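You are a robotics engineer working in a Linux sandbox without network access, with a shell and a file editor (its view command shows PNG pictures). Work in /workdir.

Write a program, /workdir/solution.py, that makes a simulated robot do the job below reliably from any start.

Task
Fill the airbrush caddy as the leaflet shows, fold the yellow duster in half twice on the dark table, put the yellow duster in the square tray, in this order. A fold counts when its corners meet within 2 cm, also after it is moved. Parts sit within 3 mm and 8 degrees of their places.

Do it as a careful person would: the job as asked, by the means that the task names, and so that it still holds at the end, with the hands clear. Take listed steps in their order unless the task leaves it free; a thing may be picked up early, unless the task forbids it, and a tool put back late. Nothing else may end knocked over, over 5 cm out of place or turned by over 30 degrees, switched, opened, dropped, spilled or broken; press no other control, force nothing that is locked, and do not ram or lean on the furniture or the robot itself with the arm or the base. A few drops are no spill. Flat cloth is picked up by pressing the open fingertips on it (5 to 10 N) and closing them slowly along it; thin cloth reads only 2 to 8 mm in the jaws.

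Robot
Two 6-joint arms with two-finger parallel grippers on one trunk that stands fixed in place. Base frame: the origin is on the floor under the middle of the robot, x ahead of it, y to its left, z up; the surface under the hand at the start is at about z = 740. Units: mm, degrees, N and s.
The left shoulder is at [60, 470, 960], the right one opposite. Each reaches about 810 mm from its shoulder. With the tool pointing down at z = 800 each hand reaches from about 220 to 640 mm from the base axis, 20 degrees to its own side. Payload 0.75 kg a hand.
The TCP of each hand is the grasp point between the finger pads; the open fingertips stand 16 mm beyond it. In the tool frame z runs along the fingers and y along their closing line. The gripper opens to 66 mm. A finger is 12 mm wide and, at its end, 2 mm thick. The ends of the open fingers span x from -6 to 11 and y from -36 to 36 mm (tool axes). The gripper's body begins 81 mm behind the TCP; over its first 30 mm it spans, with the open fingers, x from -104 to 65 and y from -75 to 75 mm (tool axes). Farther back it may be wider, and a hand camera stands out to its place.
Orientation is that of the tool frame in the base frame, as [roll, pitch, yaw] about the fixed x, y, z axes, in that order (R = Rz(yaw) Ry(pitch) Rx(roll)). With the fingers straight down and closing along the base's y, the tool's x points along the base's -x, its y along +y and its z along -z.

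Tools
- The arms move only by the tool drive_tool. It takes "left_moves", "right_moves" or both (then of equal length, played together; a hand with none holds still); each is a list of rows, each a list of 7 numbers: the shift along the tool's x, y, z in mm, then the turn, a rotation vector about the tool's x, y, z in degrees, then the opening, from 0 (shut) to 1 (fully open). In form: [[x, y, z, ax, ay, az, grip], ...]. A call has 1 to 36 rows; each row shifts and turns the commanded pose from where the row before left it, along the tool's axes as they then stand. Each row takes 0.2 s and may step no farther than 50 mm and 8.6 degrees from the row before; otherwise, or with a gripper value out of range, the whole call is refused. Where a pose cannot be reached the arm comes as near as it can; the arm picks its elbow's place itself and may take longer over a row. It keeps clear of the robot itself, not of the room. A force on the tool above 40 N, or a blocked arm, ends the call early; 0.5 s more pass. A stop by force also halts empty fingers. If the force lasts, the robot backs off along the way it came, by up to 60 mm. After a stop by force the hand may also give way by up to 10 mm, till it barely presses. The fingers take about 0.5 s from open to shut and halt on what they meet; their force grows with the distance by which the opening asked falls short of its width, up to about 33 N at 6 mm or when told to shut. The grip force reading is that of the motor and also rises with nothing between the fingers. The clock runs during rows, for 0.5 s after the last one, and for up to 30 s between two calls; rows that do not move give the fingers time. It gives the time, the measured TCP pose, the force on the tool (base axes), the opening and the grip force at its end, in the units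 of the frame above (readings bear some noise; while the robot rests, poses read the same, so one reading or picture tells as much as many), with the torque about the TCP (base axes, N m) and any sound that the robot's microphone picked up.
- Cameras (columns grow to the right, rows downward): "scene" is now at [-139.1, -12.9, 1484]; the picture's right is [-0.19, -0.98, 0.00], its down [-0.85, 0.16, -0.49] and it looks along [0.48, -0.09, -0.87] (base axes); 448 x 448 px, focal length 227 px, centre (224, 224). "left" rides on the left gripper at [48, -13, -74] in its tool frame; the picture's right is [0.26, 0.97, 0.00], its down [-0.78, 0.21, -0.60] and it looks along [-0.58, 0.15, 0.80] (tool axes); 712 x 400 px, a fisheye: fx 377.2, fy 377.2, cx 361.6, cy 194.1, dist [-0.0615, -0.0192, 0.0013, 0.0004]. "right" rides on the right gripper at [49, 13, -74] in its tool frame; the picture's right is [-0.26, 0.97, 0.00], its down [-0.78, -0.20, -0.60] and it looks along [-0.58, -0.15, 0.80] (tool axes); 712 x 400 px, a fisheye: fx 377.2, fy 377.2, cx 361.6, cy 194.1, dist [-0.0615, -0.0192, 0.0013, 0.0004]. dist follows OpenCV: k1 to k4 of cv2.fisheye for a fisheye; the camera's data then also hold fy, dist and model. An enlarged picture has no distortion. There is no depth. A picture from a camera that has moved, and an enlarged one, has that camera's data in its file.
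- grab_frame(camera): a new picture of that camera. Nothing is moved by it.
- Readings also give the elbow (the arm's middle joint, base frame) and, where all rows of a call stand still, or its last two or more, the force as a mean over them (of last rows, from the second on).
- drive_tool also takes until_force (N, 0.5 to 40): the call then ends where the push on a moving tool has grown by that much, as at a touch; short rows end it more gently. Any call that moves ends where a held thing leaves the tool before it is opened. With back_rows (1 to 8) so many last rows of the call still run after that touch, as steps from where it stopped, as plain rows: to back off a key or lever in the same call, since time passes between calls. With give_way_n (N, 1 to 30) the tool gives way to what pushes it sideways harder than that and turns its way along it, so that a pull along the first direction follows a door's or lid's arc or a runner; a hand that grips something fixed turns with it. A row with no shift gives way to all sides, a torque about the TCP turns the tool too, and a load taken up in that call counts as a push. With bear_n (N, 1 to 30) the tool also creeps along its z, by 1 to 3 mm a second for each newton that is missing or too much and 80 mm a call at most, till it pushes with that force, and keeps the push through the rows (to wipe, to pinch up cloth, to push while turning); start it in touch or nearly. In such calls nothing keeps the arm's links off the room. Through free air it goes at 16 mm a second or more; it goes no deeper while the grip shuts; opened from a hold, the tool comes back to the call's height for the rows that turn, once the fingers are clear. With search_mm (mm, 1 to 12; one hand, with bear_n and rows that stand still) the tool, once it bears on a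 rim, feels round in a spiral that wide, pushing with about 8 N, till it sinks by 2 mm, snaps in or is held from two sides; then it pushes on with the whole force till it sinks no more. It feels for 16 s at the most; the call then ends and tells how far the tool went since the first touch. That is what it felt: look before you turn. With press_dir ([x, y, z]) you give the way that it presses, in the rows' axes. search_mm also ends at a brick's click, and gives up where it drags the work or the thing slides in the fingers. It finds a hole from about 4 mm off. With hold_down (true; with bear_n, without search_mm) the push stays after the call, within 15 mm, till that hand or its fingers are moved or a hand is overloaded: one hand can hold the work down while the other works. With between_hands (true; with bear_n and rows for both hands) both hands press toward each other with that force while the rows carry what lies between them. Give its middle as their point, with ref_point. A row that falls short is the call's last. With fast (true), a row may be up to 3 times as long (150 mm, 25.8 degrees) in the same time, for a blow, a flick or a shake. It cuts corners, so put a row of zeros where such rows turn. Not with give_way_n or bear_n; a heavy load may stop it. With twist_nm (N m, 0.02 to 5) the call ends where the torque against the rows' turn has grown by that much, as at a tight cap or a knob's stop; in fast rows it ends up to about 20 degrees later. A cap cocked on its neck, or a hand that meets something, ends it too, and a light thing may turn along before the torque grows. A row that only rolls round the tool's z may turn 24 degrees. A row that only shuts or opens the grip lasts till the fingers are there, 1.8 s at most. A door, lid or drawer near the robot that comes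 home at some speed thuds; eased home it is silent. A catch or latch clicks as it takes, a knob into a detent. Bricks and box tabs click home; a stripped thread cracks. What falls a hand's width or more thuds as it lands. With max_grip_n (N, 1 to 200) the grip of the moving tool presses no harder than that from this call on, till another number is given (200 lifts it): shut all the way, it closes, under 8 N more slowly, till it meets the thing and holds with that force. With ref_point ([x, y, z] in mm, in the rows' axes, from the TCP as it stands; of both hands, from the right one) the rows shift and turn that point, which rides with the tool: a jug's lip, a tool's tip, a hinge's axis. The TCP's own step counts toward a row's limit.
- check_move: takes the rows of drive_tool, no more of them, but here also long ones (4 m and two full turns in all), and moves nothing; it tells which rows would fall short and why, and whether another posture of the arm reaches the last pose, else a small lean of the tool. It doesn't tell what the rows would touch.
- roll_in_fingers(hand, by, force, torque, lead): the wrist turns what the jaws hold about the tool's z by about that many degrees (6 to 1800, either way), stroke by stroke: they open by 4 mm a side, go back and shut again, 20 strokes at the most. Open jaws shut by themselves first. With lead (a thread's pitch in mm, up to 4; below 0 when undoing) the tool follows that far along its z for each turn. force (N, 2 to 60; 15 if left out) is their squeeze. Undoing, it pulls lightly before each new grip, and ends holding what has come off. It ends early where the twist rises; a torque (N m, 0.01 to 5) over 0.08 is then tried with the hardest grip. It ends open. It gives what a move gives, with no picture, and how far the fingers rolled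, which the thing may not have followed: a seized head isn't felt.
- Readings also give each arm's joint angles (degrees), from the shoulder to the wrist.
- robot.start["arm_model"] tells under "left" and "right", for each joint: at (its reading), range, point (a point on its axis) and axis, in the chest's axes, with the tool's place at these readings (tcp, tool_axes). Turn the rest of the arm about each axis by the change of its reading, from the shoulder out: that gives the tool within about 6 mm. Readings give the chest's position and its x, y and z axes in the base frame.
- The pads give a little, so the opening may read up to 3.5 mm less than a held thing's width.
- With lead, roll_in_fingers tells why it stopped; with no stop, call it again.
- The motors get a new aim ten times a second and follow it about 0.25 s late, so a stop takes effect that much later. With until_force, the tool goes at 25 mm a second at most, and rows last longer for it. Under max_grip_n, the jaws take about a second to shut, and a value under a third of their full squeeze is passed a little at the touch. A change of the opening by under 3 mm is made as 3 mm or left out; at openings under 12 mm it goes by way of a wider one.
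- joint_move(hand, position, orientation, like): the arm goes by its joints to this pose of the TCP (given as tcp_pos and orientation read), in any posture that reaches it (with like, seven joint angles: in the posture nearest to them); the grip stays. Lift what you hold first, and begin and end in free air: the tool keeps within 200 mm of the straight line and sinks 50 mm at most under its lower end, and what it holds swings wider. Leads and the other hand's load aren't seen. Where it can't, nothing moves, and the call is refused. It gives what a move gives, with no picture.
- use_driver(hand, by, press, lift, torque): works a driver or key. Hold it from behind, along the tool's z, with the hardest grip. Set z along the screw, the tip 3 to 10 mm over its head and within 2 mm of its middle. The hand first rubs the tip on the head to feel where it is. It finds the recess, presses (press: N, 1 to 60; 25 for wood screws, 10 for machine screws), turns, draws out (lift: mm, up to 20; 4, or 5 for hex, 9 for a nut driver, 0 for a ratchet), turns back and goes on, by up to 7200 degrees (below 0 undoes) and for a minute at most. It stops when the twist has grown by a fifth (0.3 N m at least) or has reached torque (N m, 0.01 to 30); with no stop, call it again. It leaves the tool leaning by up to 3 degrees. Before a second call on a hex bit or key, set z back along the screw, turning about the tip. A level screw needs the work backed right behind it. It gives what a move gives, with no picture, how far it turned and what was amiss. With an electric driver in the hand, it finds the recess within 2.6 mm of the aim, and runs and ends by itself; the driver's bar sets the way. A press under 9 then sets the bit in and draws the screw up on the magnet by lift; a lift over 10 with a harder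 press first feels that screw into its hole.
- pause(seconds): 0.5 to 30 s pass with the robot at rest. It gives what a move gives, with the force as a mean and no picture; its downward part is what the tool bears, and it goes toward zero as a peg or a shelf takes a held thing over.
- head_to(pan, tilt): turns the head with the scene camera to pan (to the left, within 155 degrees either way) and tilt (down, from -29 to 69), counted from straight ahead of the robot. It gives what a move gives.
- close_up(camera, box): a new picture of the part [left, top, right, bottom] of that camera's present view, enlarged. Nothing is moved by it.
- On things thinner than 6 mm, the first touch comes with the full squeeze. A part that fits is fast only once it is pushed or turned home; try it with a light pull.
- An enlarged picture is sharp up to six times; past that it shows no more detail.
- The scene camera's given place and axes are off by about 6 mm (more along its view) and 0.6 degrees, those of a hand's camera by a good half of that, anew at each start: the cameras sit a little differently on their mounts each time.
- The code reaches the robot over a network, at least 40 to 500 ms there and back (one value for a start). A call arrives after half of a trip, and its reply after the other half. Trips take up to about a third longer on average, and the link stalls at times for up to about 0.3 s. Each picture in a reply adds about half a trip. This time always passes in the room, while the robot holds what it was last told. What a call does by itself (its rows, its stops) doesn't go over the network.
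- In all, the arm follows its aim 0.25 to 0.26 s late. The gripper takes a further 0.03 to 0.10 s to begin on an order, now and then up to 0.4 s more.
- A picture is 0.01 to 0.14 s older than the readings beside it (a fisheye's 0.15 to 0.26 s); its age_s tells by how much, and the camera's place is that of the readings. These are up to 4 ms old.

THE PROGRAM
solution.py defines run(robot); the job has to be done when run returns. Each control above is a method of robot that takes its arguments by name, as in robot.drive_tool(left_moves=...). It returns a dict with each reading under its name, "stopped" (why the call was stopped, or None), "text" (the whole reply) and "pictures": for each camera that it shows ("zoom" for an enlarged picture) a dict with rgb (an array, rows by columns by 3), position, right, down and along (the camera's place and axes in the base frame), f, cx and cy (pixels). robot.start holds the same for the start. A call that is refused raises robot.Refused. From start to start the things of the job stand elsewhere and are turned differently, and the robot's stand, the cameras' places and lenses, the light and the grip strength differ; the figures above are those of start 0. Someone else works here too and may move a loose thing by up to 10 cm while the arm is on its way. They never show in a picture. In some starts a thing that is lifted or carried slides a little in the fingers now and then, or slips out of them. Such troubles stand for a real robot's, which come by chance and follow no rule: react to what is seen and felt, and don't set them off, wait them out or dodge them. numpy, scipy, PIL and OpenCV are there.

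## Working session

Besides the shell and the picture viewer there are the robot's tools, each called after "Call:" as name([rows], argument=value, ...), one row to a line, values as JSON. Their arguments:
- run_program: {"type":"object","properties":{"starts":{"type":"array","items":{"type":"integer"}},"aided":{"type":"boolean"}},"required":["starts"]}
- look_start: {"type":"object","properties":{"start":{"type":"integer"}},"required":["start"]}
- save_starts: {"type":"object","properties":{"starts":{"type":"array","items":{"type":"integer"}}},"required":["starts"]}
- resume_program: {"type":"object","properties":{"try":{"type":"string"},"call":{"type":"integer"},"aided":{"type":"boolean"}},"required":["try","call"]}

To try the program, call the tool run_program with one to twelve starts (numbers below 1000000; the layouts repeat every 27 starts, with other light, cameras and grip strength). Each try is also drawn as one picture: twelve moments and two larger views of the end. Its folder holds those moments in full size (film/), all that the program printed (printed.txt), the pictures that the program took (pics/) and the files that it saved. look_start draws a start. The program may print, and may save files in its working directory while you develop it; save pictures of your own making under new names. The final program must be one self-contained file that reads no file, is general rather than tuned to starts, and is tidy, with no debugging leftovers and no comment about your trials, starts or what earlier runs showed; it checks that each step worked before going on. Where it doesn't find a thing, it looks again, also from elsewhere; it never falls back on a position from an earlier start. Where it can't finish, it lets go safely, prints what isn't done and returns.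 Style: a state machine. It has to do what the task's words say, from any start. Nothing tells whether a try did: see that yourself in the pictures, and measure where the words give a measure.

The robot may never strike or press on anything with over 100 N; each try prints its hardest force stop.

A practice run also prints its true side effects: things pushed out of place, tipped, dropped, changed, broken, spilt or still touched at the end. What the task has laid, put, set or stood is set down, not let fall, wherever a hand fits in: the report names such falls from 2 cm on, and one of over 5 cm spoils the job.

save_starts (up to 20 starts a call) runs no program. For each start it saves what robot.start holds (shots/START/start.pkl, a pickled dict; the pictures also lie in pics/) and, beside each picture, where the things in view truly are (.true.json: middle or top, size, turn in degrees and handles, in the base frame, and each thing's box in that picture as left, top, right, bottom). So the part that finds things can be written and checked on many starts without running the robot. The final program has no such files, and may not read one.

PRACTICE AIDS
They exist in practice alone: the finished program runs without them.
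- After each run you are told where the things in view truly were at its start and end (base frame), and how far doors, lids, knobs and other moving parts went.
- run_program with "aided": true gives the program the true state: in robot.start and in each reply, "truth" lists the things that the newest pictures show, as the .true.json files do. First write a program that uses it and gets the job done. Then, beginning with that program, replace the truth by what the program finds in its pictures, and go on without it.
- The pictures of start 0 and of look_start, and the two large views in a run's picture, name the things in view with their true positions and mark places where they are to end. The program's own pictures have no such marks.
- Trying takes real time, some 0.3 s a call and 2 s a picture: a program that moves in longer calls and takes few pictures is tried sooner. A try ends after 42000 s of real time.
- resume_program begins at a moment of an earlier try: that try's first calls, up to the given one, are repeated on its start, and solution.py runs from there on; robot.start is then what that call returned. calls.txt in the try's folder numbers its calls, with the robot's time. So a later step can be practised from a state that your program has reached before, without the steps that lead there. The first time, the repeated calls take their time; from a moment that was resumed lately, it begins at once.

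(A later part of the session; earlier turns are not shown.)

```bash
cd /workdir; cat src/50_plan.py
```

```text
# ---------------------------------------------------------------- planning

class World:
    """What is known of the table and the things on it."""

    def __init__(self, caddy):
        self.parts, self.duster, self.tray = {}, None, None
        self.set_caddy(caddy)

    def set_caddy(self, caddy):
        self.caddy = Thing('caddy', CADDY, caddy, spread(0.15, 0.08))
        self.board = Thing('board', BOARD, caddy @ BOARD_FROM_CADDY)
        self.table = Thing('table', Block((-2000, -2000, 0), (2000, 2000, TABLE_Z)), np.eye(4))
        self.table_edge, self.board_edge = caddy[0, 3] - 297, caddy[1, 3] - 151
        # The hands stay off the wall behind the caddy, the leaflet stand beside it and the robot's own base.
        self.walls = [Thing('wall', Block((175, -2000, -10), (900, 2000, 900)), caddy),
                      Thing('leaflet', Block((0, -640, -20), (200, -155, 305)), caddy @ pose(turn(Y * 22), (14, 0, -10))),
                      Thing('robot', Block((-500, -2000, 0), (176, 2000, 890)), np.eye(4))]

    @property
    def floors(self):
        """What things may stand on."""
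        return [self.table, self.board, self.caddy] + ([self.tray] if self.tray else [])

    def place(self, name):
        """The pose of a part when it is in the caddy."""
        if name == 'airbrush':
            return self.caddy.T @ Caddy.GROOVE
        return self.caddy.T @ pose(position=(*KIT[name][2], Caddy.FLOOR))

    def error(self, part):
        """Distance and angle of a part from its place."""
        goal = self.place(part.name)
        turned = norm(twist_between(goal, part.T)[3:]) if part.name == 'airbrush' else angle(part.T[:3, 2], goal[:3, 2])
        return norm(part.middle - part.at(goal).middle), turned

    def fits(self, part):
        off, turned = self.error(part)
        return off < 2.7 and turned < 6

    def reachable(self, points):
        """Whether points are over the open table tops."""
        x, y, _ = np.moveaxis(carry(inverse(self.caddy.T), points), -1, 0)
        return (x > -300) & (x < np.where(y > -165, 170, 25))

    def others(self, name=None):
        return [part for part in self.parts.values() if part.name != name]

    def clearance(self, poses, cloud, skip=None, off_walls=0):
        """Least distance of a cloud in the tool frame from everything, for each pose.
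        The fingertips may come three times as near to what things stand on."""
        points = (cloud @ np.swapaxes(poses[:, :3, :3], 1, 2) + poses[:, None, :3, 3]).reshape(-1, 3)
        gap = np.full(len(points), 40.0)
        low = np.flatnonzero(points[:, 2] < TABLE_Z + 130)
        for thing in self.floors:
            gap[low] = np.minimum(gap[low], thing.distance(points[low]))
        gap *= np.tile(np.where(abs(cloud[:, 2] - Fingers.TIP + 4) < 7, 3, 1), len(poses))
        for thing in self.others(skip):
            near = low[((points[low] - thing.middle) ** 2).sum(1) < (thing.shape.reach + 30) ** 2]
            gap[near] = np.minimum(gap[near], thing.distance(points[near]))
        for thing in self.walls:
            gap[thing.distance(points) < off_walls] = -1
        return gap.reshape(len(poses), -1).min(1)

    def has_room(self, part):
        """Whether a part would lie flat at its pose, with room round it."""
        points = carry(part.T, part.shape.surface(8)[0])
        on_board = self.board.distance(points * (1, 1, 0) + Z * (BOARD_Z - 5)) < 0
        return on_board.all() == on_board.any() and all(other.distance(points).min() > 14 for other in self.others(part.name) + [self.caddy])

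    def free_spots(self, skip):
        """Roomy places on the board, or failing that on the duster, to put a part down for a new grip."""
        grid = np.stack(np.meshgrid(np.arange(-140, 0, 20), np.arange(-120, 121, 20), 0), -1).reshape(-1, 3)
        spots = [(point, 0) for point in carry(self.board.T, grid)]
        if self.duster is not None:
            middle = self.duster.middle
            spots += [(middle + (x, y, 0), 3) for x in range(-90, 91, 30) for y in range(-90, 91, 30)]
        points = np.array([point for point, _ in spots])
        room = np.min([thing.distance(points + 15 * Z) for thing in self.others(skip) + [self.caddy]], 0)
        chosen = []
        for index in np.argsort([extra * 30 - min(gap, 70) for gap, (_, extra) in zip(room, spots)]):
            if room[index] > 32 and all(norm(points[index] - other) > 75 for other, _ in chosen):
                chosen.append(spots[index])
        return chosen


PLAY = 8.0      # how much wider than a part the fingers open
PAD = np.array([3.5, 0, Fingers.TIP - 3.7])     # the point of the pads that a part's axis runs through
OVER_GROOVE = 3.7       # the fingertips are on the caddy before the airbrush is at the bottom of its groove


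def hand_cloud(arm, opening):
    return np.vstack([Fingers(opening).points(), hand_points(arm.side)])


class Holds:
    """The ways to hold a part, or only a given one: tool poses in its frame, widths and costs."""

    def __init__(self, shape, only=None):
        self.spins = np.array([pose(turn(Z * spin)) for spin in range(0, 1 if shape is AIRBRUSH else 360, 10)])
        if only:
            self.T, self.width, self.cost = only[0][None], np.array([only[1]]), np.zeros(1)
            return
        if shape is AIRBRUSH:
            leans, rolls = range(40, 141, 10), range(0, 360, 10)
            grips = [(BARREL_AXIS, 6.3, height, extra) for height, extra in ((-11, 0), (2, 0.3), (-28, 1.5), (36, 2))]
            grips.append((VALVE_AXIS, 5.5, 18, 2.5))
            options = [(grip, roll, side * lean) for grip in grips[:4] for roll in rolls for lean in leans for side in (1, -1)]
            options += [(grips[4], roll, lean) for roll in (0, 180) for lean in range(-180, 180, 10)]
        else:
            shoulder = shape.z[shape.r > shape.radius - 0.3].max()
            grips = [(np.eye(4), shape.radius, shoulder - below, extra) for below, extra in ((8, 0), (4, 0.5), (14, 0.3))]
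            if shape.height > shoulder + 15:
                grips.append((np.eye(4), 8.2, shoulder + 10, 3))
            leans = (0, 8, 16, 24, 32, 38, 43, 47, 51, 55, 60, 67, 78, 90)
            options = [(grip, 0, lean) for grip in grips for lean in sorted({*leans, *np.negative(leans)})]
        T = np.array([axis @ pose(pointing(roll, lean), Z * height) @ pose(position=-PAD)
                      for (axis, _, height, _), roll, lean in options])
        width, cost = np.array([(2 * grip[1], grip[3]) for grip, _, _ in options]).T
        clouds = {w: np.vstack([Fingers(w + PLAY).points(), hand_points(1), hand_points(-1)]) for w in set(width)}
        free = np.array([shape.distance(carry(tool, clouds[w])).min() > 2 for tool, w in zip(T, width)])
        self.T, self.width, self.cost = T[free], width[free], cost[free]


def posture_cost(arm, poses):
    """How awkward tool poses are for the arm; infinite where it can't take them."""
    q = arm.calibration.joints(poses)
    margin = arm.margin(q)
    cost = (np.maximum(1 - margin / (20, 6, 10, 40, 14, 14), 0) ** 2).sum(-1) * 3
    cost += (q[..., 3] / 110) ** 2 + (q[..., 5] / 170) ** 2
    return np.where(margin.min(-1) > 0, cost, np.inf)


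def best_tools(world, arm, part, holds, wanted, needs_view):
    """For each wanted hold of a part at its pose: the least cost and the tool pose that has it."""
    poses = part.T @ holds.spins[:, None] @ holds.T[None]
    lean = np.arccos(np.clip(-poses[..., 2, 2], -1, 1)) / RAD
    camera_dip = -np.arcsin(np.clip(poses[..., 2, 0], -1, 1)) / RAD
    askew = np.arcsin(np.clip(abs(poses[..., 2, 1]), 0, 1)) / RAD
    cost = (lean / 40) ** 2 + (askew / 8) ** 2 + needs_view * np.minimum(np.maximum(camera_dip - 12, 0) / 8, 3) ** 2
    cost[(lean > 62) | (askew > 40) | ~wanted] = np.inf
    open_ = np.isfinite(cost)
    cost[open_] += posture_cost(arm, poses[open_]) + 0.3 * posture_cost(arm, shifted(poses[open_], Z * 85))
    for width in set(holds.width):
        open_ = np.isfinite(cost) & (holds.width == width)
        if open_.any():
            gap = world.clearance(poses[open_], hand_cloud(arm, width + PLAY), part.name, 10)
            cost[open_] += np.where(gap > 2.5, np.maximum(10 - gap, 0) ** 2 / 8, np.inf)
    best, columns = cost.argmin(0), np.arange(len(holds.T))
    return cost[best, columns], poses[best, columns]


class Move:
    """One arm takes a part with one hold from where it is to a goal."""

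    def __init__(self, cost, arm, part, width, pick, goal, place, final):
        self.cost, self.arm, self.part, self.width = cost, arm, part, width
        self.pick, self.goal, self.place, self.final = pick, goal, place, final


class Planner:
    """Chooses the next move for a part: into its place, or to a spot from where that is easier."""
    DETOUR = 7.0

    def __init__(self, world, arms):
        self.world, self.arms, self.holds = world, arms, {}
        self.random = np.random.default_rng(0)

    def resting_poses(self, part, spot):
        """Poses in which a part may rest at a spot, each with the poses to let go at and their costs."""
        if part.shape is AIRBRUSH:
            flat = [pose(turn(Z * heading), spot + Z * BARREL.radius) for heading in range(30, 390, 30)]
            flat = [T for T in flat if self.world.has_room(part.at(T))]
            # Let go with its valve up, the airbrush rolls over by itself.
            return [(T, [(shifted(T, Z * roll / 12) @ pose(turn(X * roll)), roll / 25) for roll in (0, 25, 50, 68)])
                    for T in flat]
        return [(pose(position=spot), [(pose(position=spot), 0)])]

    def next_move(self, part, failures):
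        world = self.world
        if part.name not in self.holds:
            self.holds[part.name] = Holds(part.shape)
        holds = self.holds[part.name]
        every = np.ones(len(holds.T), bool)
        hold_cost = holds.cost + self.random.uniform(0, 1.5 * failures, len(holds.T))
        goal = shifted(world.place(part.name), Z * OVER_GROOVE * (part.shape is AIRBRUSH))
        picks = {arm: best_tools(world, arm, part, holds, every, True) for arm in self.arms}
        places = {arm: best_tools(world, arm, part.at(goal), holds, every, True) for arm in self.arms}

        def cheapest(arm, target, placing, extra, final):
            total = picks[arm][0] + placing[0] + hold_cost + extra + (arm is not self.arms[0])
            k = total.argmin()
            return Move(total[k], arm, part, holds.width[k], picks[arm][1][k], target, placing[1][k], final)

        best = min((cheapest(arm, goal, places[arm], 0, True) for arm in self.arms), key=lambda move: move.cost)
        floor = self.DETOUR + min(cost.min() for cost, _ in picks.values()) + min(cost.min() for cost, _ in places.values())
        for spot, spot_cost in world.free_spots(part.name):
            for rest, releases in self.resting_poses(part, spot):
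                if floor + spot_cost + 1.5 > best.cost:
                    continue
                onward = min((best_tools(world, arm, part.at(rest), holds, np.isfinite(places[arm][0]), True)[0]
                              + places[arm][0] + holds.cost).min() for arm in self.arms)
                for arm, (release, extra) in itertools.product(self.arms, releases):
                    extra += self.DETOUR + spot_cost + onward
                    placing = best_tools(world, arm, part.at(release), holds, picks[arm][0] + extra < best.cost, False)
                    best = min(best, cheapest(arm, release, placing, extra, False), key=lambda move: move.cost)
        if not np.isfinite(best.cost):
            raise Trouble(f'no way to take the {part.name}')
        return best

    def aside(self, arm):
        """A move that puts down, at a free spot, what the arm already holds."""
        held, moves = arm.held, []
        hold = Holds(held.shape, (inverse(held.T), arm.opening + 1))
        for spot, spot_cost in self.world.free_spots(held.name):
            for _, releases in self.resting_poses(held, spot):
                for release, extra in releases:
                    (cost,), (tool,) = best_tools(self.world, arm, held.at(release), hold, np.ones(1, bool), False)
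                    moves.append(Move(cost + spot_cost + extra, arm, held, hold.width[0], None, release, tool, False))
        best = min(moves, key=lambda move: move.cost, default=None)
        if best is None or not np.isfinite(best.cost):
            raise Trouble(f'no place to put the {held.name} down')
        return best


def raised(T, height):
    return shifted(T, Z * np.maximum(height - T[..., 2, 3], 0)[..., None])


def travel_route(world, arm, goal, opening, margin=12):
    """Up, across and down to a pose, as low as there is room for the hand and its load."""
    cloud = hand_cloud(arm, max(arm.opening, opening))
    if arm.held:
        cloud = np.vstack([cloud, carry(arm.held.T, arm.held.shape.surface(9)[0])])
    start, calibration = arm.T, arm.calibration
    heights = np.arange(min(start[2, 3], goal[2, 3]), 1150, 15)
    for height, pull in sorted(itertools.product(heights, (0, 60, 130)), key=lambda way: way[0] + 0.7 * way[1]):
        a, b = raised(start, height), raised(goal, height)
        qa, qb = calibration.joints(a), calibration.joints(b)
        if min(arm.margin(qa).min(), arm.margin(qb).min()) < -1.4:
            continue
        count = max(row_count(a, b, 0.9), int(abs(qb - qa).max() / 5.5) + 2, pull // 10)

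        def across(share):
            poses = raised(calibration.tool(qa + (qb - qa) * share[:, None]), height)
            homeward = unit((arm.chain.shoulder - poses[:, :3, 3]) * (1, 1, 0))
            return shifted(poses, homeward * pull * np.sin(np.pi * share)[:, None])

        fine = across(np.linspace(0, 1, 3 * count))
        if arm.margin(calibration.joints(fine)).min() > -1.4 and world.clearance(fine, cloud).min() > margin:
            up = straight(start, a, 0.45) if a[2, 3] > start[2, 3] + 0.5 else fine[:0]
            down = straight(b, goal) if b[2, 3] > goal[2, 3] + 0.5 else fine[:0]
            return arm.route(np.concatenate([up, across(eased(count)), down])), len(up)
    raise Trouble('no free way for the hand')


def travel(world, arm, goal, opening=None, margin=12):
    """Go to a pose over everything; the fingers take their new opening on the way across."""
    now = arm.grip * arm.WIDEST
    opening = now if opening is None else opening
    route, rising = travel_route(world, arm, goal, opening, margin)
    if not arm.aim_known:
        if rising:
            arm.follow(route[:rising], free=False)
        arm.jump(route[rising - 1] if rising else arm.q)
        route, rising = route[rising:], 0
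    arm.follow(route, np.where(np.arange(len(route)) < rising, now, opening))


def clear_above(world, arm, T, cloud, skip=None, least=25):
    """The lowest pose straight above T where a cloud has room."""
    poses = shifted(np.tile(T, (14, 1, 1)), np.outer(least + 8 * np.arange(14), Z))
    return poses[np.argmax(np.r_[world.clearance(poses, cloud, skip)[:-1] > 14, True])]


def viewpoint(world, arm, target, distance, heading, lean=0, room=50):
    """A tool pose from which the hand camera sees a target, as near to the wished one as the arm allows."""
    options = np.array(list(itertools.product(range(-180, 180, 15), range(-50, 51, 10), (1, 1.25, 1.6, 2.1))))
    poses = np.tile(np.eye(4), (len(options), 1, 1))
    poses[:, :3, :3] = hinge(Z, options[:, 0]) @ hinge(-Y, options[:, 1]) @ pointing(0)
    sight = unit((-0.36, 0.12 * arm.side, 0.93)) * distance * options[:, 2:] + arm.calibration.mount[:3, 3]
    poses[:, :3, 3] = target - (poses[:, :3, :3] @ sight[..., None])[..., 0]
    cost = (posture_cost(arm, poses) + (wrap(options[:, 0] - heading) / 30) ** 2 + ((options[:, 1] - lean) / 20) ** 2
            + 6 * (options[:, 2] - 1))
    cost[poses[:, 2, 3] < TABLE_Z + 95 + room] = np.inf
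    order = np.argsort(cost)[:min(300, np.isfinite(cost).sum())]
    if len(order):
        order = order[world.clearance(poses[order], hand_cloud(arm, arm.WIDEST)) > min(room, 35)]
    if not len(order):
        raise Trouble('no pose to look from')
    return poses[order[0]]
```

```bash
cd /workdir; cat src/60_parts.py src/80_job.py
```

```text
# ------------------------------------------------------- handling the parts

def frame_round(thing, margin):
    """Points round a thing, to frame a picture."""
    points = carry(thing.T, thing.shape.surface(12)[0])
    return np.concatenate([points + step * margin for step in (X, -X, Y, -Y)])


def frame_at(point, half):
    return point + half * np.array([X + Y, X - Y, Y - X, -X - Y])


def park(world, arm):
    """Take a hand out to its side, where it hides nothing."""
    if not arm.parked:
        goal = pose(pointing(0), (330, 540 * arm.side, 1050))
        if world is None:
            arm.jump(arm.chain.joints(goal))
        else:
            travel(world, arm, goal, arm.WIDEST)
        arm.parked = True


def withdraw(world, arm):
    """Lift an empty hand straight up from wherever it was left."""
    if arm.T[2, 3] < BOARD_Z + 110:
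        way = straight(arm.T, raised(arm.T, BOARD_Z + 110), 0.3)
        reachable = np.cumprod(arm.margin(arm.calibration.joints(way)).min(1) > -1.4) > 0
        if reachable.any():
            arm.follow(arm.route(way[reachable]), free=False)


def hover(world, arm, target, distance, turned=0, lean=0):
    """Bring the hand camera over a target, at a distance that is safe for what is known of the arm."""
    heading = bearing(target - arm.chain.shoulder) + turned
    unsure = arm.uncertainty(viewpoint(world, arm, target, distance, heading, lean, 20))
    goal = viewpoint(world, arm, target, distance, heading, lean, min(10 + 3 * unsure, 80))
    travel(world, arm, goal, arm.WIDEST, min(12 + 2 * unsure, 35))


def calibrate(world, arm):
    """Learn how the hand truly lies from views of the caddy and of the fingertips."""
    target = carry(world.caddy.T, (10, 0, Caddy.TOP))
    frame = carry(world.caddy.T, list(itertools.product((-150, 110), (-150, 150), (15,))))
    views, fingertips = 0, False
    for turned, lean in ((0, 10), (50, 10), (-155, -25), (-40, 20), (20, 0), (0, 25)):
        hover(world, arm, target, 250, turned, lean)
        fingertips = fingertips or arm.find_fingertips()
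        view = arm.look(frame)
        if arm.observe(view, world.caddy, world.others()) is not None:
            views, reference = views + 1, board_tones(view, world)
            arm.tones = arm.tones if reference is None else reference
        note('calibrate', arm.name, views, fingertips, arm.tones, arm.calibration.state[:6])  # dev
        if views >= 3 and fingertips:
            break
    if not views:
        raise Trouble(f'the {arm.name} hand does not see the caddy')
    arm.calibrated = True


def calibrate_over_duster(world, arm):
    """Extend what is known of the arm to its postures over the duster."""
    for turned, lean in ((0, 0), (-50 * arm.side, 15)):
        hover(world, arm, world.duster.middle, 260, turned, lean)
        arm.observe(arm.look(world.duster.corners), world.duster.landmark(), world.others())
    arm.knows_duster = True


def examine(world, arm, name):
    """Find out from close by how a part lies."""
    part = world.parts[name]
    for turned in (0, -70 * arm.side, 50 * arm.side):
        hover(world, arm, part.middle, 130 + part.shape.reach, turned)
        view = arm.look(frame_at(part.middle, part.shape.reach + 22))
        seen = Finder(view, world).find([name]).get(name)
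        if seen is not None and norm(seen.middle - part.middle) < 40:
            seen.plain, world.parts[name] = True, seen
            return
    raise Trouble(f'the {name} is not where it was seen')


def is_seated(world, arm, name):
    """Whether the hand camera, from one of a few sides, sees a part in its place."""
    part, others = Thing(name, shape_of(name), world.place(name)), world.others(name)
    for turned in (0, -60 * arm.side, 50 * arm.side):
        hover(world, arm, part.middle, 150 + part.shape.reach, turned)
        view = arm.look(frame_at(part.middle, part.shape.reach + 40))
        arm.observe(view, world.caddy, others + [part])
        seen = arm.observe(view, part, others + [world.caddy])
        note('  seated', name, seen and merit_of(view, seen, others + [world.caddy]), seen and np.array(world.error(seen)))  # dev
        if seen is not None and world.fits(seen) and merit_of(view, seen, others + [world.caddy]) > 0.8:
            return True
    return False


def matching_tool(tool, held, goal):
    """The tool pose nearest to `tool` that puts a held part at a goal pose."""
    if held.shape is AIRBRUSH:
        return goal @ inverse(held.T)
    rotation = swing(tool[:3, :3] @ held.T[:3, 2], goal[:3, 2]) @ tool[:3, :3]
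    return pose(rotation, goal[:3, 3] - rotation @ held.T[:3, 3])


class Handler:
    """Carries out one move of a part."""
    SQUEEZE = 20
    DEPTH = Caddy.TOP - Caddy.FLOOR

    def __init__(self, world, move):
        self.world, self.move, self.arm, self.name = world, move, move.arm, move.part.name
        self.opening = move.width + PLAY

    def run(self):
        self.take()
        self.put()

    def put(self):
        self.bring()
        if self.move.final and self.name in KIT:
            self.seat()
        else:
            self.set_down()
        self.release()

    def sight(self, margin):
        """Look at the part where it is expected, and note where it is."""
        arm, world, expected = self.arm, self.world, self.world.parts[self.name]
        view, others = arm.look(frame_round(expected, margin)), world.others(self.name) + [world.caddy]
        seen = arm.observe(view, expected, others)
        note('  merit', seen and merit_of(view, seen, others), seen and np.array(seen.why), view.balance)  # dev
        if seen is None or view.edge_match(seen, others) < 0.25:
            raise Trouble(f'the {self.name} is not where it was expected')
        world.parts[self.name] = seen
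        return seen

    def take(self):
        arm, world, part = self.arm, self.world, self.move.part
        held = part.at(inverse(self.move.pick) @ part.T)
        unsure = arm.uncertainty(self.move.pick)
        tool, wide = self.move.pick, min(self.opening + 24, arm.WIDEST)
        travel(world, arm, clear_above(world, arm, tool, hand_cloud(arm, wide), least=38 + 3 * unsure), wide)
        tool = matching_tool(tool, held, self.sight(10 + 2 * unsure).T)
        arm.move(shifted(tool, Z * 24), self.opening)
        arm.settle(shifted(tool, Z * 24), within=1.5)
        part = self.sight(8)
        tool = matching_tool(tool, held, part.T)
        arm.move(shifted(tool, Z), pace=0.3)
        arm.settle(tool, PAD, within=0.9)
        note('at grasp', unsure, arm.miss(tool, PAD))  # dev
        if norm(arm.miss(tool, PAD)) > 4:
            raise Trouble(f'the fingers do not get round the {self.name}')
        held = part.at(inverse(arm.T) @ part.T)
        arm.follow([arm.q] * 5, 0, False, max_grip_n=self.SQUEEZE)
        note('closed', arm.opening, self.move.width, arm.read('grasp_force'))  # dev
        if abs(arm.opening + 1 - self.move.width) > 3.5:
            arm.set_opening(self.opening)
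            raise Trouble(f'the fingers did not close on the {self.name}')
        arm.held = held.at(shifted(held.T, -Y * held.middle[1])) if held.shape is not AIRBRUSH else held
        del world.parts[self.name]

    def inspect(self, doubt):
        """Measure, in one picture, the caddy and how the part sits in the fingers."""
        arm, world = self.arm, self.world
        arm.check_hold(self.move.width)
        load = arm.held.at(arm.T @ arm.held.T)
        frame = frame_round(load, 6)
        if self.move.final:
            frame = np.vstack([frame, self.move.goal[:3, 3] + [(x, y, 12) for x in (-42, 42) for y in (-55, 55)]])
        view = arm.look(frame)
        if self.move.final and arm.observe(view, world.caddy, world.others() + [load], least=0.4) is None:
            raise Trouble('the caddy is not where it was')
        load = arm.held.at(arm.T @ arm.held.T)
        pad = lever(load.T[:3, 3] - carry(arm.T, PAD))
        doubt = pad @ spread(np.multiply((1, 0.4, 1), doubt), np.multiply((0.6, 2.5, 0.6), doubt), arm.T[:3, :3]) @ pad.T
        found = search(load, view, doubt, world.others() + [world.caddy])
        note('in hand', twist_between(arm.held.T, inverse(arm.T) @ found.T), round(found.found, 2), arm.opening)  # dev
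        if found.found < 0.35:
            raise Trouble(f'the {self.name} is not seen in the fingers')
        arm.held = load.at(inverse(arm.T) @ found.T)

    def tool_at(self, height):
        """The tool pose that holds the part this high over its goal."""
        return shifted(matching_tool(self.move.place, self.arm.held, self.move.goal), Z * height)

    def height(self):
        return (self.arm.T @ self.arm.held.T)[2, 3] - self.move.goal[2, 3]

    def bring(self):
        arm, world = self.arm, self.world
        cloud = np.vstack([hand_cloud(arm, self.move.width), carry(arm.held.T, arm.held.shape.surface(9)[0])])
        travel(world, arm, clear_above(world, arm, self.tool_at(0), cloud))
        self.inspect(2)

    def seat(self):
        """Line the part up over its hole and lower it to the bottom."""
        arm, depth = self.arm, self.DEPTH
        for attempt in range(4):
            arm.move(self.tool_at(depth + 6), pace=0.4)
            self.inspect(0.7)
            foot = arm.held.T[:3, 3]
            arm.move(self.tool_at(depth + 3), pace=0.3)
            arm.settle(self.tool_at(depth + 2.5), foot)
            note('over hole', arm.miss(self.tool_at(depth + 2.5), foot))  # dev
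            arm.move(self.tool_at(depth - 6), pace=0.1, free=False)
            note('entered', self.height(), arm.miss(self.tool_at(0), foot), arm.read('wrist_force'))  # dev
            if self.height() > depth - 3 and attempt:
                arm.bear(6, search_mm=4)
                note('searched', self.height(), arm.miss(self.tool_at(0), foot), arm.link.readings['text'][:400])  # dev
            if 1 < self.height() < depth - 3:
                arm.move(self.tool_at(-2), pace=0.15, free=False)
                note('bottom', self.height(), arm.miss(self.tool_at(0), foot), arm.read('wrist_force'))  # dev
            if self.height() < 3:
                return
        raise Trouble(f'the {self.name} does not go into its place')

    def set_down(self):
        """Lower the part until it stands."""
        arm = self.arm
        arm.move(self.tool_at(7), pace=0.4)
        self.inspect(0.7)
        arm.move(self.tool_at(3), pace=0.3)
        arm.settle(self.tool_at(2.5), arm.held.T[:3, 3], 0.6 if self.move.final else 1.5)
        arm.move(self.tool_at(-0.5), pace=0.1, free=False)
        note('set down', self.height(), arm.miss(self.tool_at(0), PAD))  # dev

    def release(self):
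        """Open the fingers, draw back and see how the part has come to rest."""
        arm, world = self.arm, self.world
        arm.check_hold(self.move.width)
        expected = Thing(self.name, arm.held.shape, world.place(self.name) if self.move.final else self.move.goal)
        arm.follow([arm.q] * 3, np.linspace(self.move.width, self.opening, 3), False)
        arm.held, world.parts[self.name] = None, expected
        arm.move(clear_above(world, arm, arm.T, hand_cloud(arm, self.opening), least=30), pace=0.25)
        if self.move.final or self.name in KIT:
            self.sight(14)
        else:
            expected.plain = False


# ----------------------------------------------------------------- the job

class Job:
    """The state machine. Each state is a method that gives the next state."""
    PARTS = ['airbrush', *KIT]
    WORK_AREA = [np.array([500, y, BOARD_Z]) for y in (130, -250, 480)]

    def __init__(self, robot):
        self.link = Link(robot)
        self.head, self.arms = Head(self.link), [Arm(self.link, name) for name in ('left', 'right')]
        self.world = self.planner = self.view = None
        self.placed, self.failures, self.undone = [], Counter(), []

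    def run(self, state):
        while state is not None:
            save_job(self, state.__name__)  # dev
            try:
                state = state()
            except Trouble as trouble:
                note('TROUBLE', state.__name__, trouble)  # dev
                state = self.after(trouble, state)
        if self.undone:
            print('Not done:', '; '.join(self.undone))

    @property
    def waiting(self):
        """The parts that still have to go in, in the leaflet's order."""
        return [name for name in self.PARTS if name not in self.placed and self.failures[name] < 7]

    def after(self, trouble, state):
        """Count a failure and choose the state that recovers from it."""
        if state == self.fill and self.waiting:
            self.failures[self.waiting[0]] += 1
            return self.free_hands
        self.failures[state.__name__] += 1
        if self.failures[state.__name__] < 5:
            return self.free_hands if self.waiting else self.free_duster
        self.undone.append(str(trouble))
        return None if state == self.finish else self.finish

    def alone(self, arm):
        """Get one arm ready to work, with the other out of its way."""
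        for other in self.arms:
            if other is not arm:
                park(self.world, other)
        if not arm.calibrated:
            calibrate(self.world, arm)
            if arm.side < 0 and self.world.duster is not None:
                calibrate_over_duster(self.world, arm)
        return arm

    def look_over(self, target):
        """A view of the scene camera with both hands out of it."""
        for arm in self.arms:
            park(self.world, arm)
        view = self.head.survey(target)
        balance(view, self.head.tones)
        return view

    def locate_caddy(self):
        for target in self.WORK_AREA:
            view = self.look_over(target)
            try:
                if self.world is not None and self.head.confirms(view, self.world):
                    return view
                caddy = self.head.level(view, find_caddy(view))
            except Trouble:
                continue
            if self.world is None:
                self.world = World(caddy)
                self.planner = Planner(self.world, self.arms)
            self.world.set_caddy(caddy)
            for name in self.placed:
                self.world.parts[name] = self.world.parts[name].at(self.world.place(name))
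            reference = board_tones(view, self.world)
            self.head.tones = view.balance = self.head.tones if reference is None else reference
            return view
        raise Trouble('the caddy is not found')

    def survey(self):
        """Find the caddy, the duster and every part that is not yet in its place."""
        view = self.locate_caddy()
        world = self.world
        try:
            world.duster = Cloth(view)
        except Trouble:
            world.duster = None
        loose = [name for name in self.PARTS if name not in self.placed]
        world.parts = {name: world.parts[name] for name in self.placed}
        for name in loose:
            part = Thing(name, shape_of(name), world.place(name))
            if self.failures[name] and merit_of(view, part, world.others() + [world.caddy]) > 0.85:
                world.parts[name] = part
        world.parts.update(Finder(view, world).find([name for name in loose if name not in world.parts]))
        return self.fill if all(name in world.parts for name in self.waiting) else self.seek

    def seek(self):
        """Look for missing parts to both sides, then from above with a hand camera."""
        world = self.world
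        spots = carry(world.caddy.T, [(x, y, 0) for y in (0, 190, -190, -380) for x in (-190, -20)])
        for index, target in enumerate(self.WORK_AREA[1:] + list(spots)):
            missing = [name for name in self.waiting if name not in world.parts]
            if not missing:
                break
            if index < 2:
                view = self.look_over(target)
            else:
                arm = self.alone(self.arms[int(target[1] < -100)])
                hover(world, arm, target, 300)
                view = arm.look(frame_at(target, 130))
            world.parts.update(Finder(view, world).find(missing))
        return self.fill

    def fill(self):
        """Take the next part one move nearer to its place."""
        if not self.waiting:
            return self.review
        name, world = self.waiting[0], self.world
        if name not in world.parts:
            raise Trouble(f'the {name} is not found')
        if not world.parts[name].plain:
            examine(world, self.alone(self.arms[int(world.parts[name].middle[1] < -120)]), name)
        move = self.planner.next_move(world.parts[name], self.failures[name])
        note('PLAN', name, move.arm.name, move.final, move.cost, move.width, move.pick[:3, 2], move.goal[:3, 3], move.arm.calibration.joints(move.pick), move.arm.calibration.joints(move.place))  # dev
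        self.alone(move.arm)
        Handler(world, move).run()
        self.failures[name] += 0.5
        note('RESULT', name, np.array(world.error(world.parts[name])))  # dev
        if world.fits(world.parts[name]):
            self.tick_off(name)
        return self.recheck

    def tick_off(self, name):
        self.world.parts[name] = Thing(name, shape_of(name), self.world.place(name))
        self.placed.append(name)

    def near_place(self):
        """The next part, if it was last seen at about its place."""
        parts = self.world.parts if self.world else {}
        return [name for name in self.waiting[:1] if name in parts and self.world.error(parts[name])[0] < 6]

    def recheck(self):
        """Look once more at a part that may be in its place after all."""
        for name in self.near_place():
            if is_seated(self.world, self.alone(self.arms[0]), name):
                self.tick_off(name)
        return self.fill

    def free_hands(self):
        """Put down what a hand still holds and draw it back."""
        for arm in self.arms:
            if arm.held is not None and arm.opening > 5:
                Handler(self.world, self.planner.aside(arm)).put()
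            arm.held = None
            if not arm.parked and self.world is not None:
                withdraw(self.world, arm)
        self.recheck()
        return self.survey

    def review(self):
        """See that no part has been pushed from its place by a later one."""
        view, world = self.locate_caddy(), self.world
        for name in self.placed:
            note('review', name, merit_of(view, world.parts[name], world.others(name) + [world.caddy]), np.array(world.parts[name].why))  # dev
            pass
        return self.see_duster

    def see_duster(self):
        """Find the duster and the tray, and tell by its outline what is to be done with it next."""
        world = self.world
        for shift in ((-130, -414, 0), (-130, -250, 0), (-100, -600, 0)):
            view = self.look_over(at_height(world.caddy.T[:3, 3] + shift, 0))
            try:
                world.duster = duster = Cloth(view)
                if world.tray is None or norm(duster.middle - world.tray.middle) > 90:
                    world.tray = find_tray(view)
            except Trouble:
                continue
            seen(self, view)  # dev
            if duster.whole:
                break
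        else:
            raise Trouble('the duster and the tray are not seen')
        if norm(duster.middle - world.tray.middle) < 45:
            return self.finish
        return {0: self.fold_once, 1: self.fold_again, 2: self.stow}.get(duster.folds, self.spread)

    def fold_once(self):
        for arm in self.arms[::-1]:
            if not arm.knows_duster:
                calibrate_over_duster(self.world, self.alone(arm))
        fold_once(self.world, *self.arms)
        return self.see_duster

    def fold_again(self):
        fold_again(self.world, *self.arms)
        return self.see_duster

    def stow(self):
        self.failures['stow'] += 1
        stow(self.world, *self.arms)
        return self.see_duster if self.failures['stow'] < 5 else self.finish

    def spread(self):
        self.undone.append('the duster is rumpled')
        return self.finish

    def free_duster(self):
        """Lower the duster where a hand still holds it, let go and draw back."""
        for arm in self.arms:
            if not arm.parked:
                if 0.4 < arm.opening < 15 and tips(arm)[2] > TABLE_Z + 30:
                    arm.move(shifted(arm.T, Z * (TABLE_Z + 26 - tips(arm)[2])), pace=0.3, free=False)
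        for arm in self.arms:
            if not arm.parked:
                arm.set_opening(44)
                withdraw(self.world, arm)
        return self.see_duster

    def finish(self):
        self.undone += [f'the {name} is not in the caddy' for name in self.PARTS if name not in self.placed]
        for arm in self.arms:
            park(self.world, arm)
        return None


def run(robot):
    job = Job(robot)
    job.run(job.survey)
```

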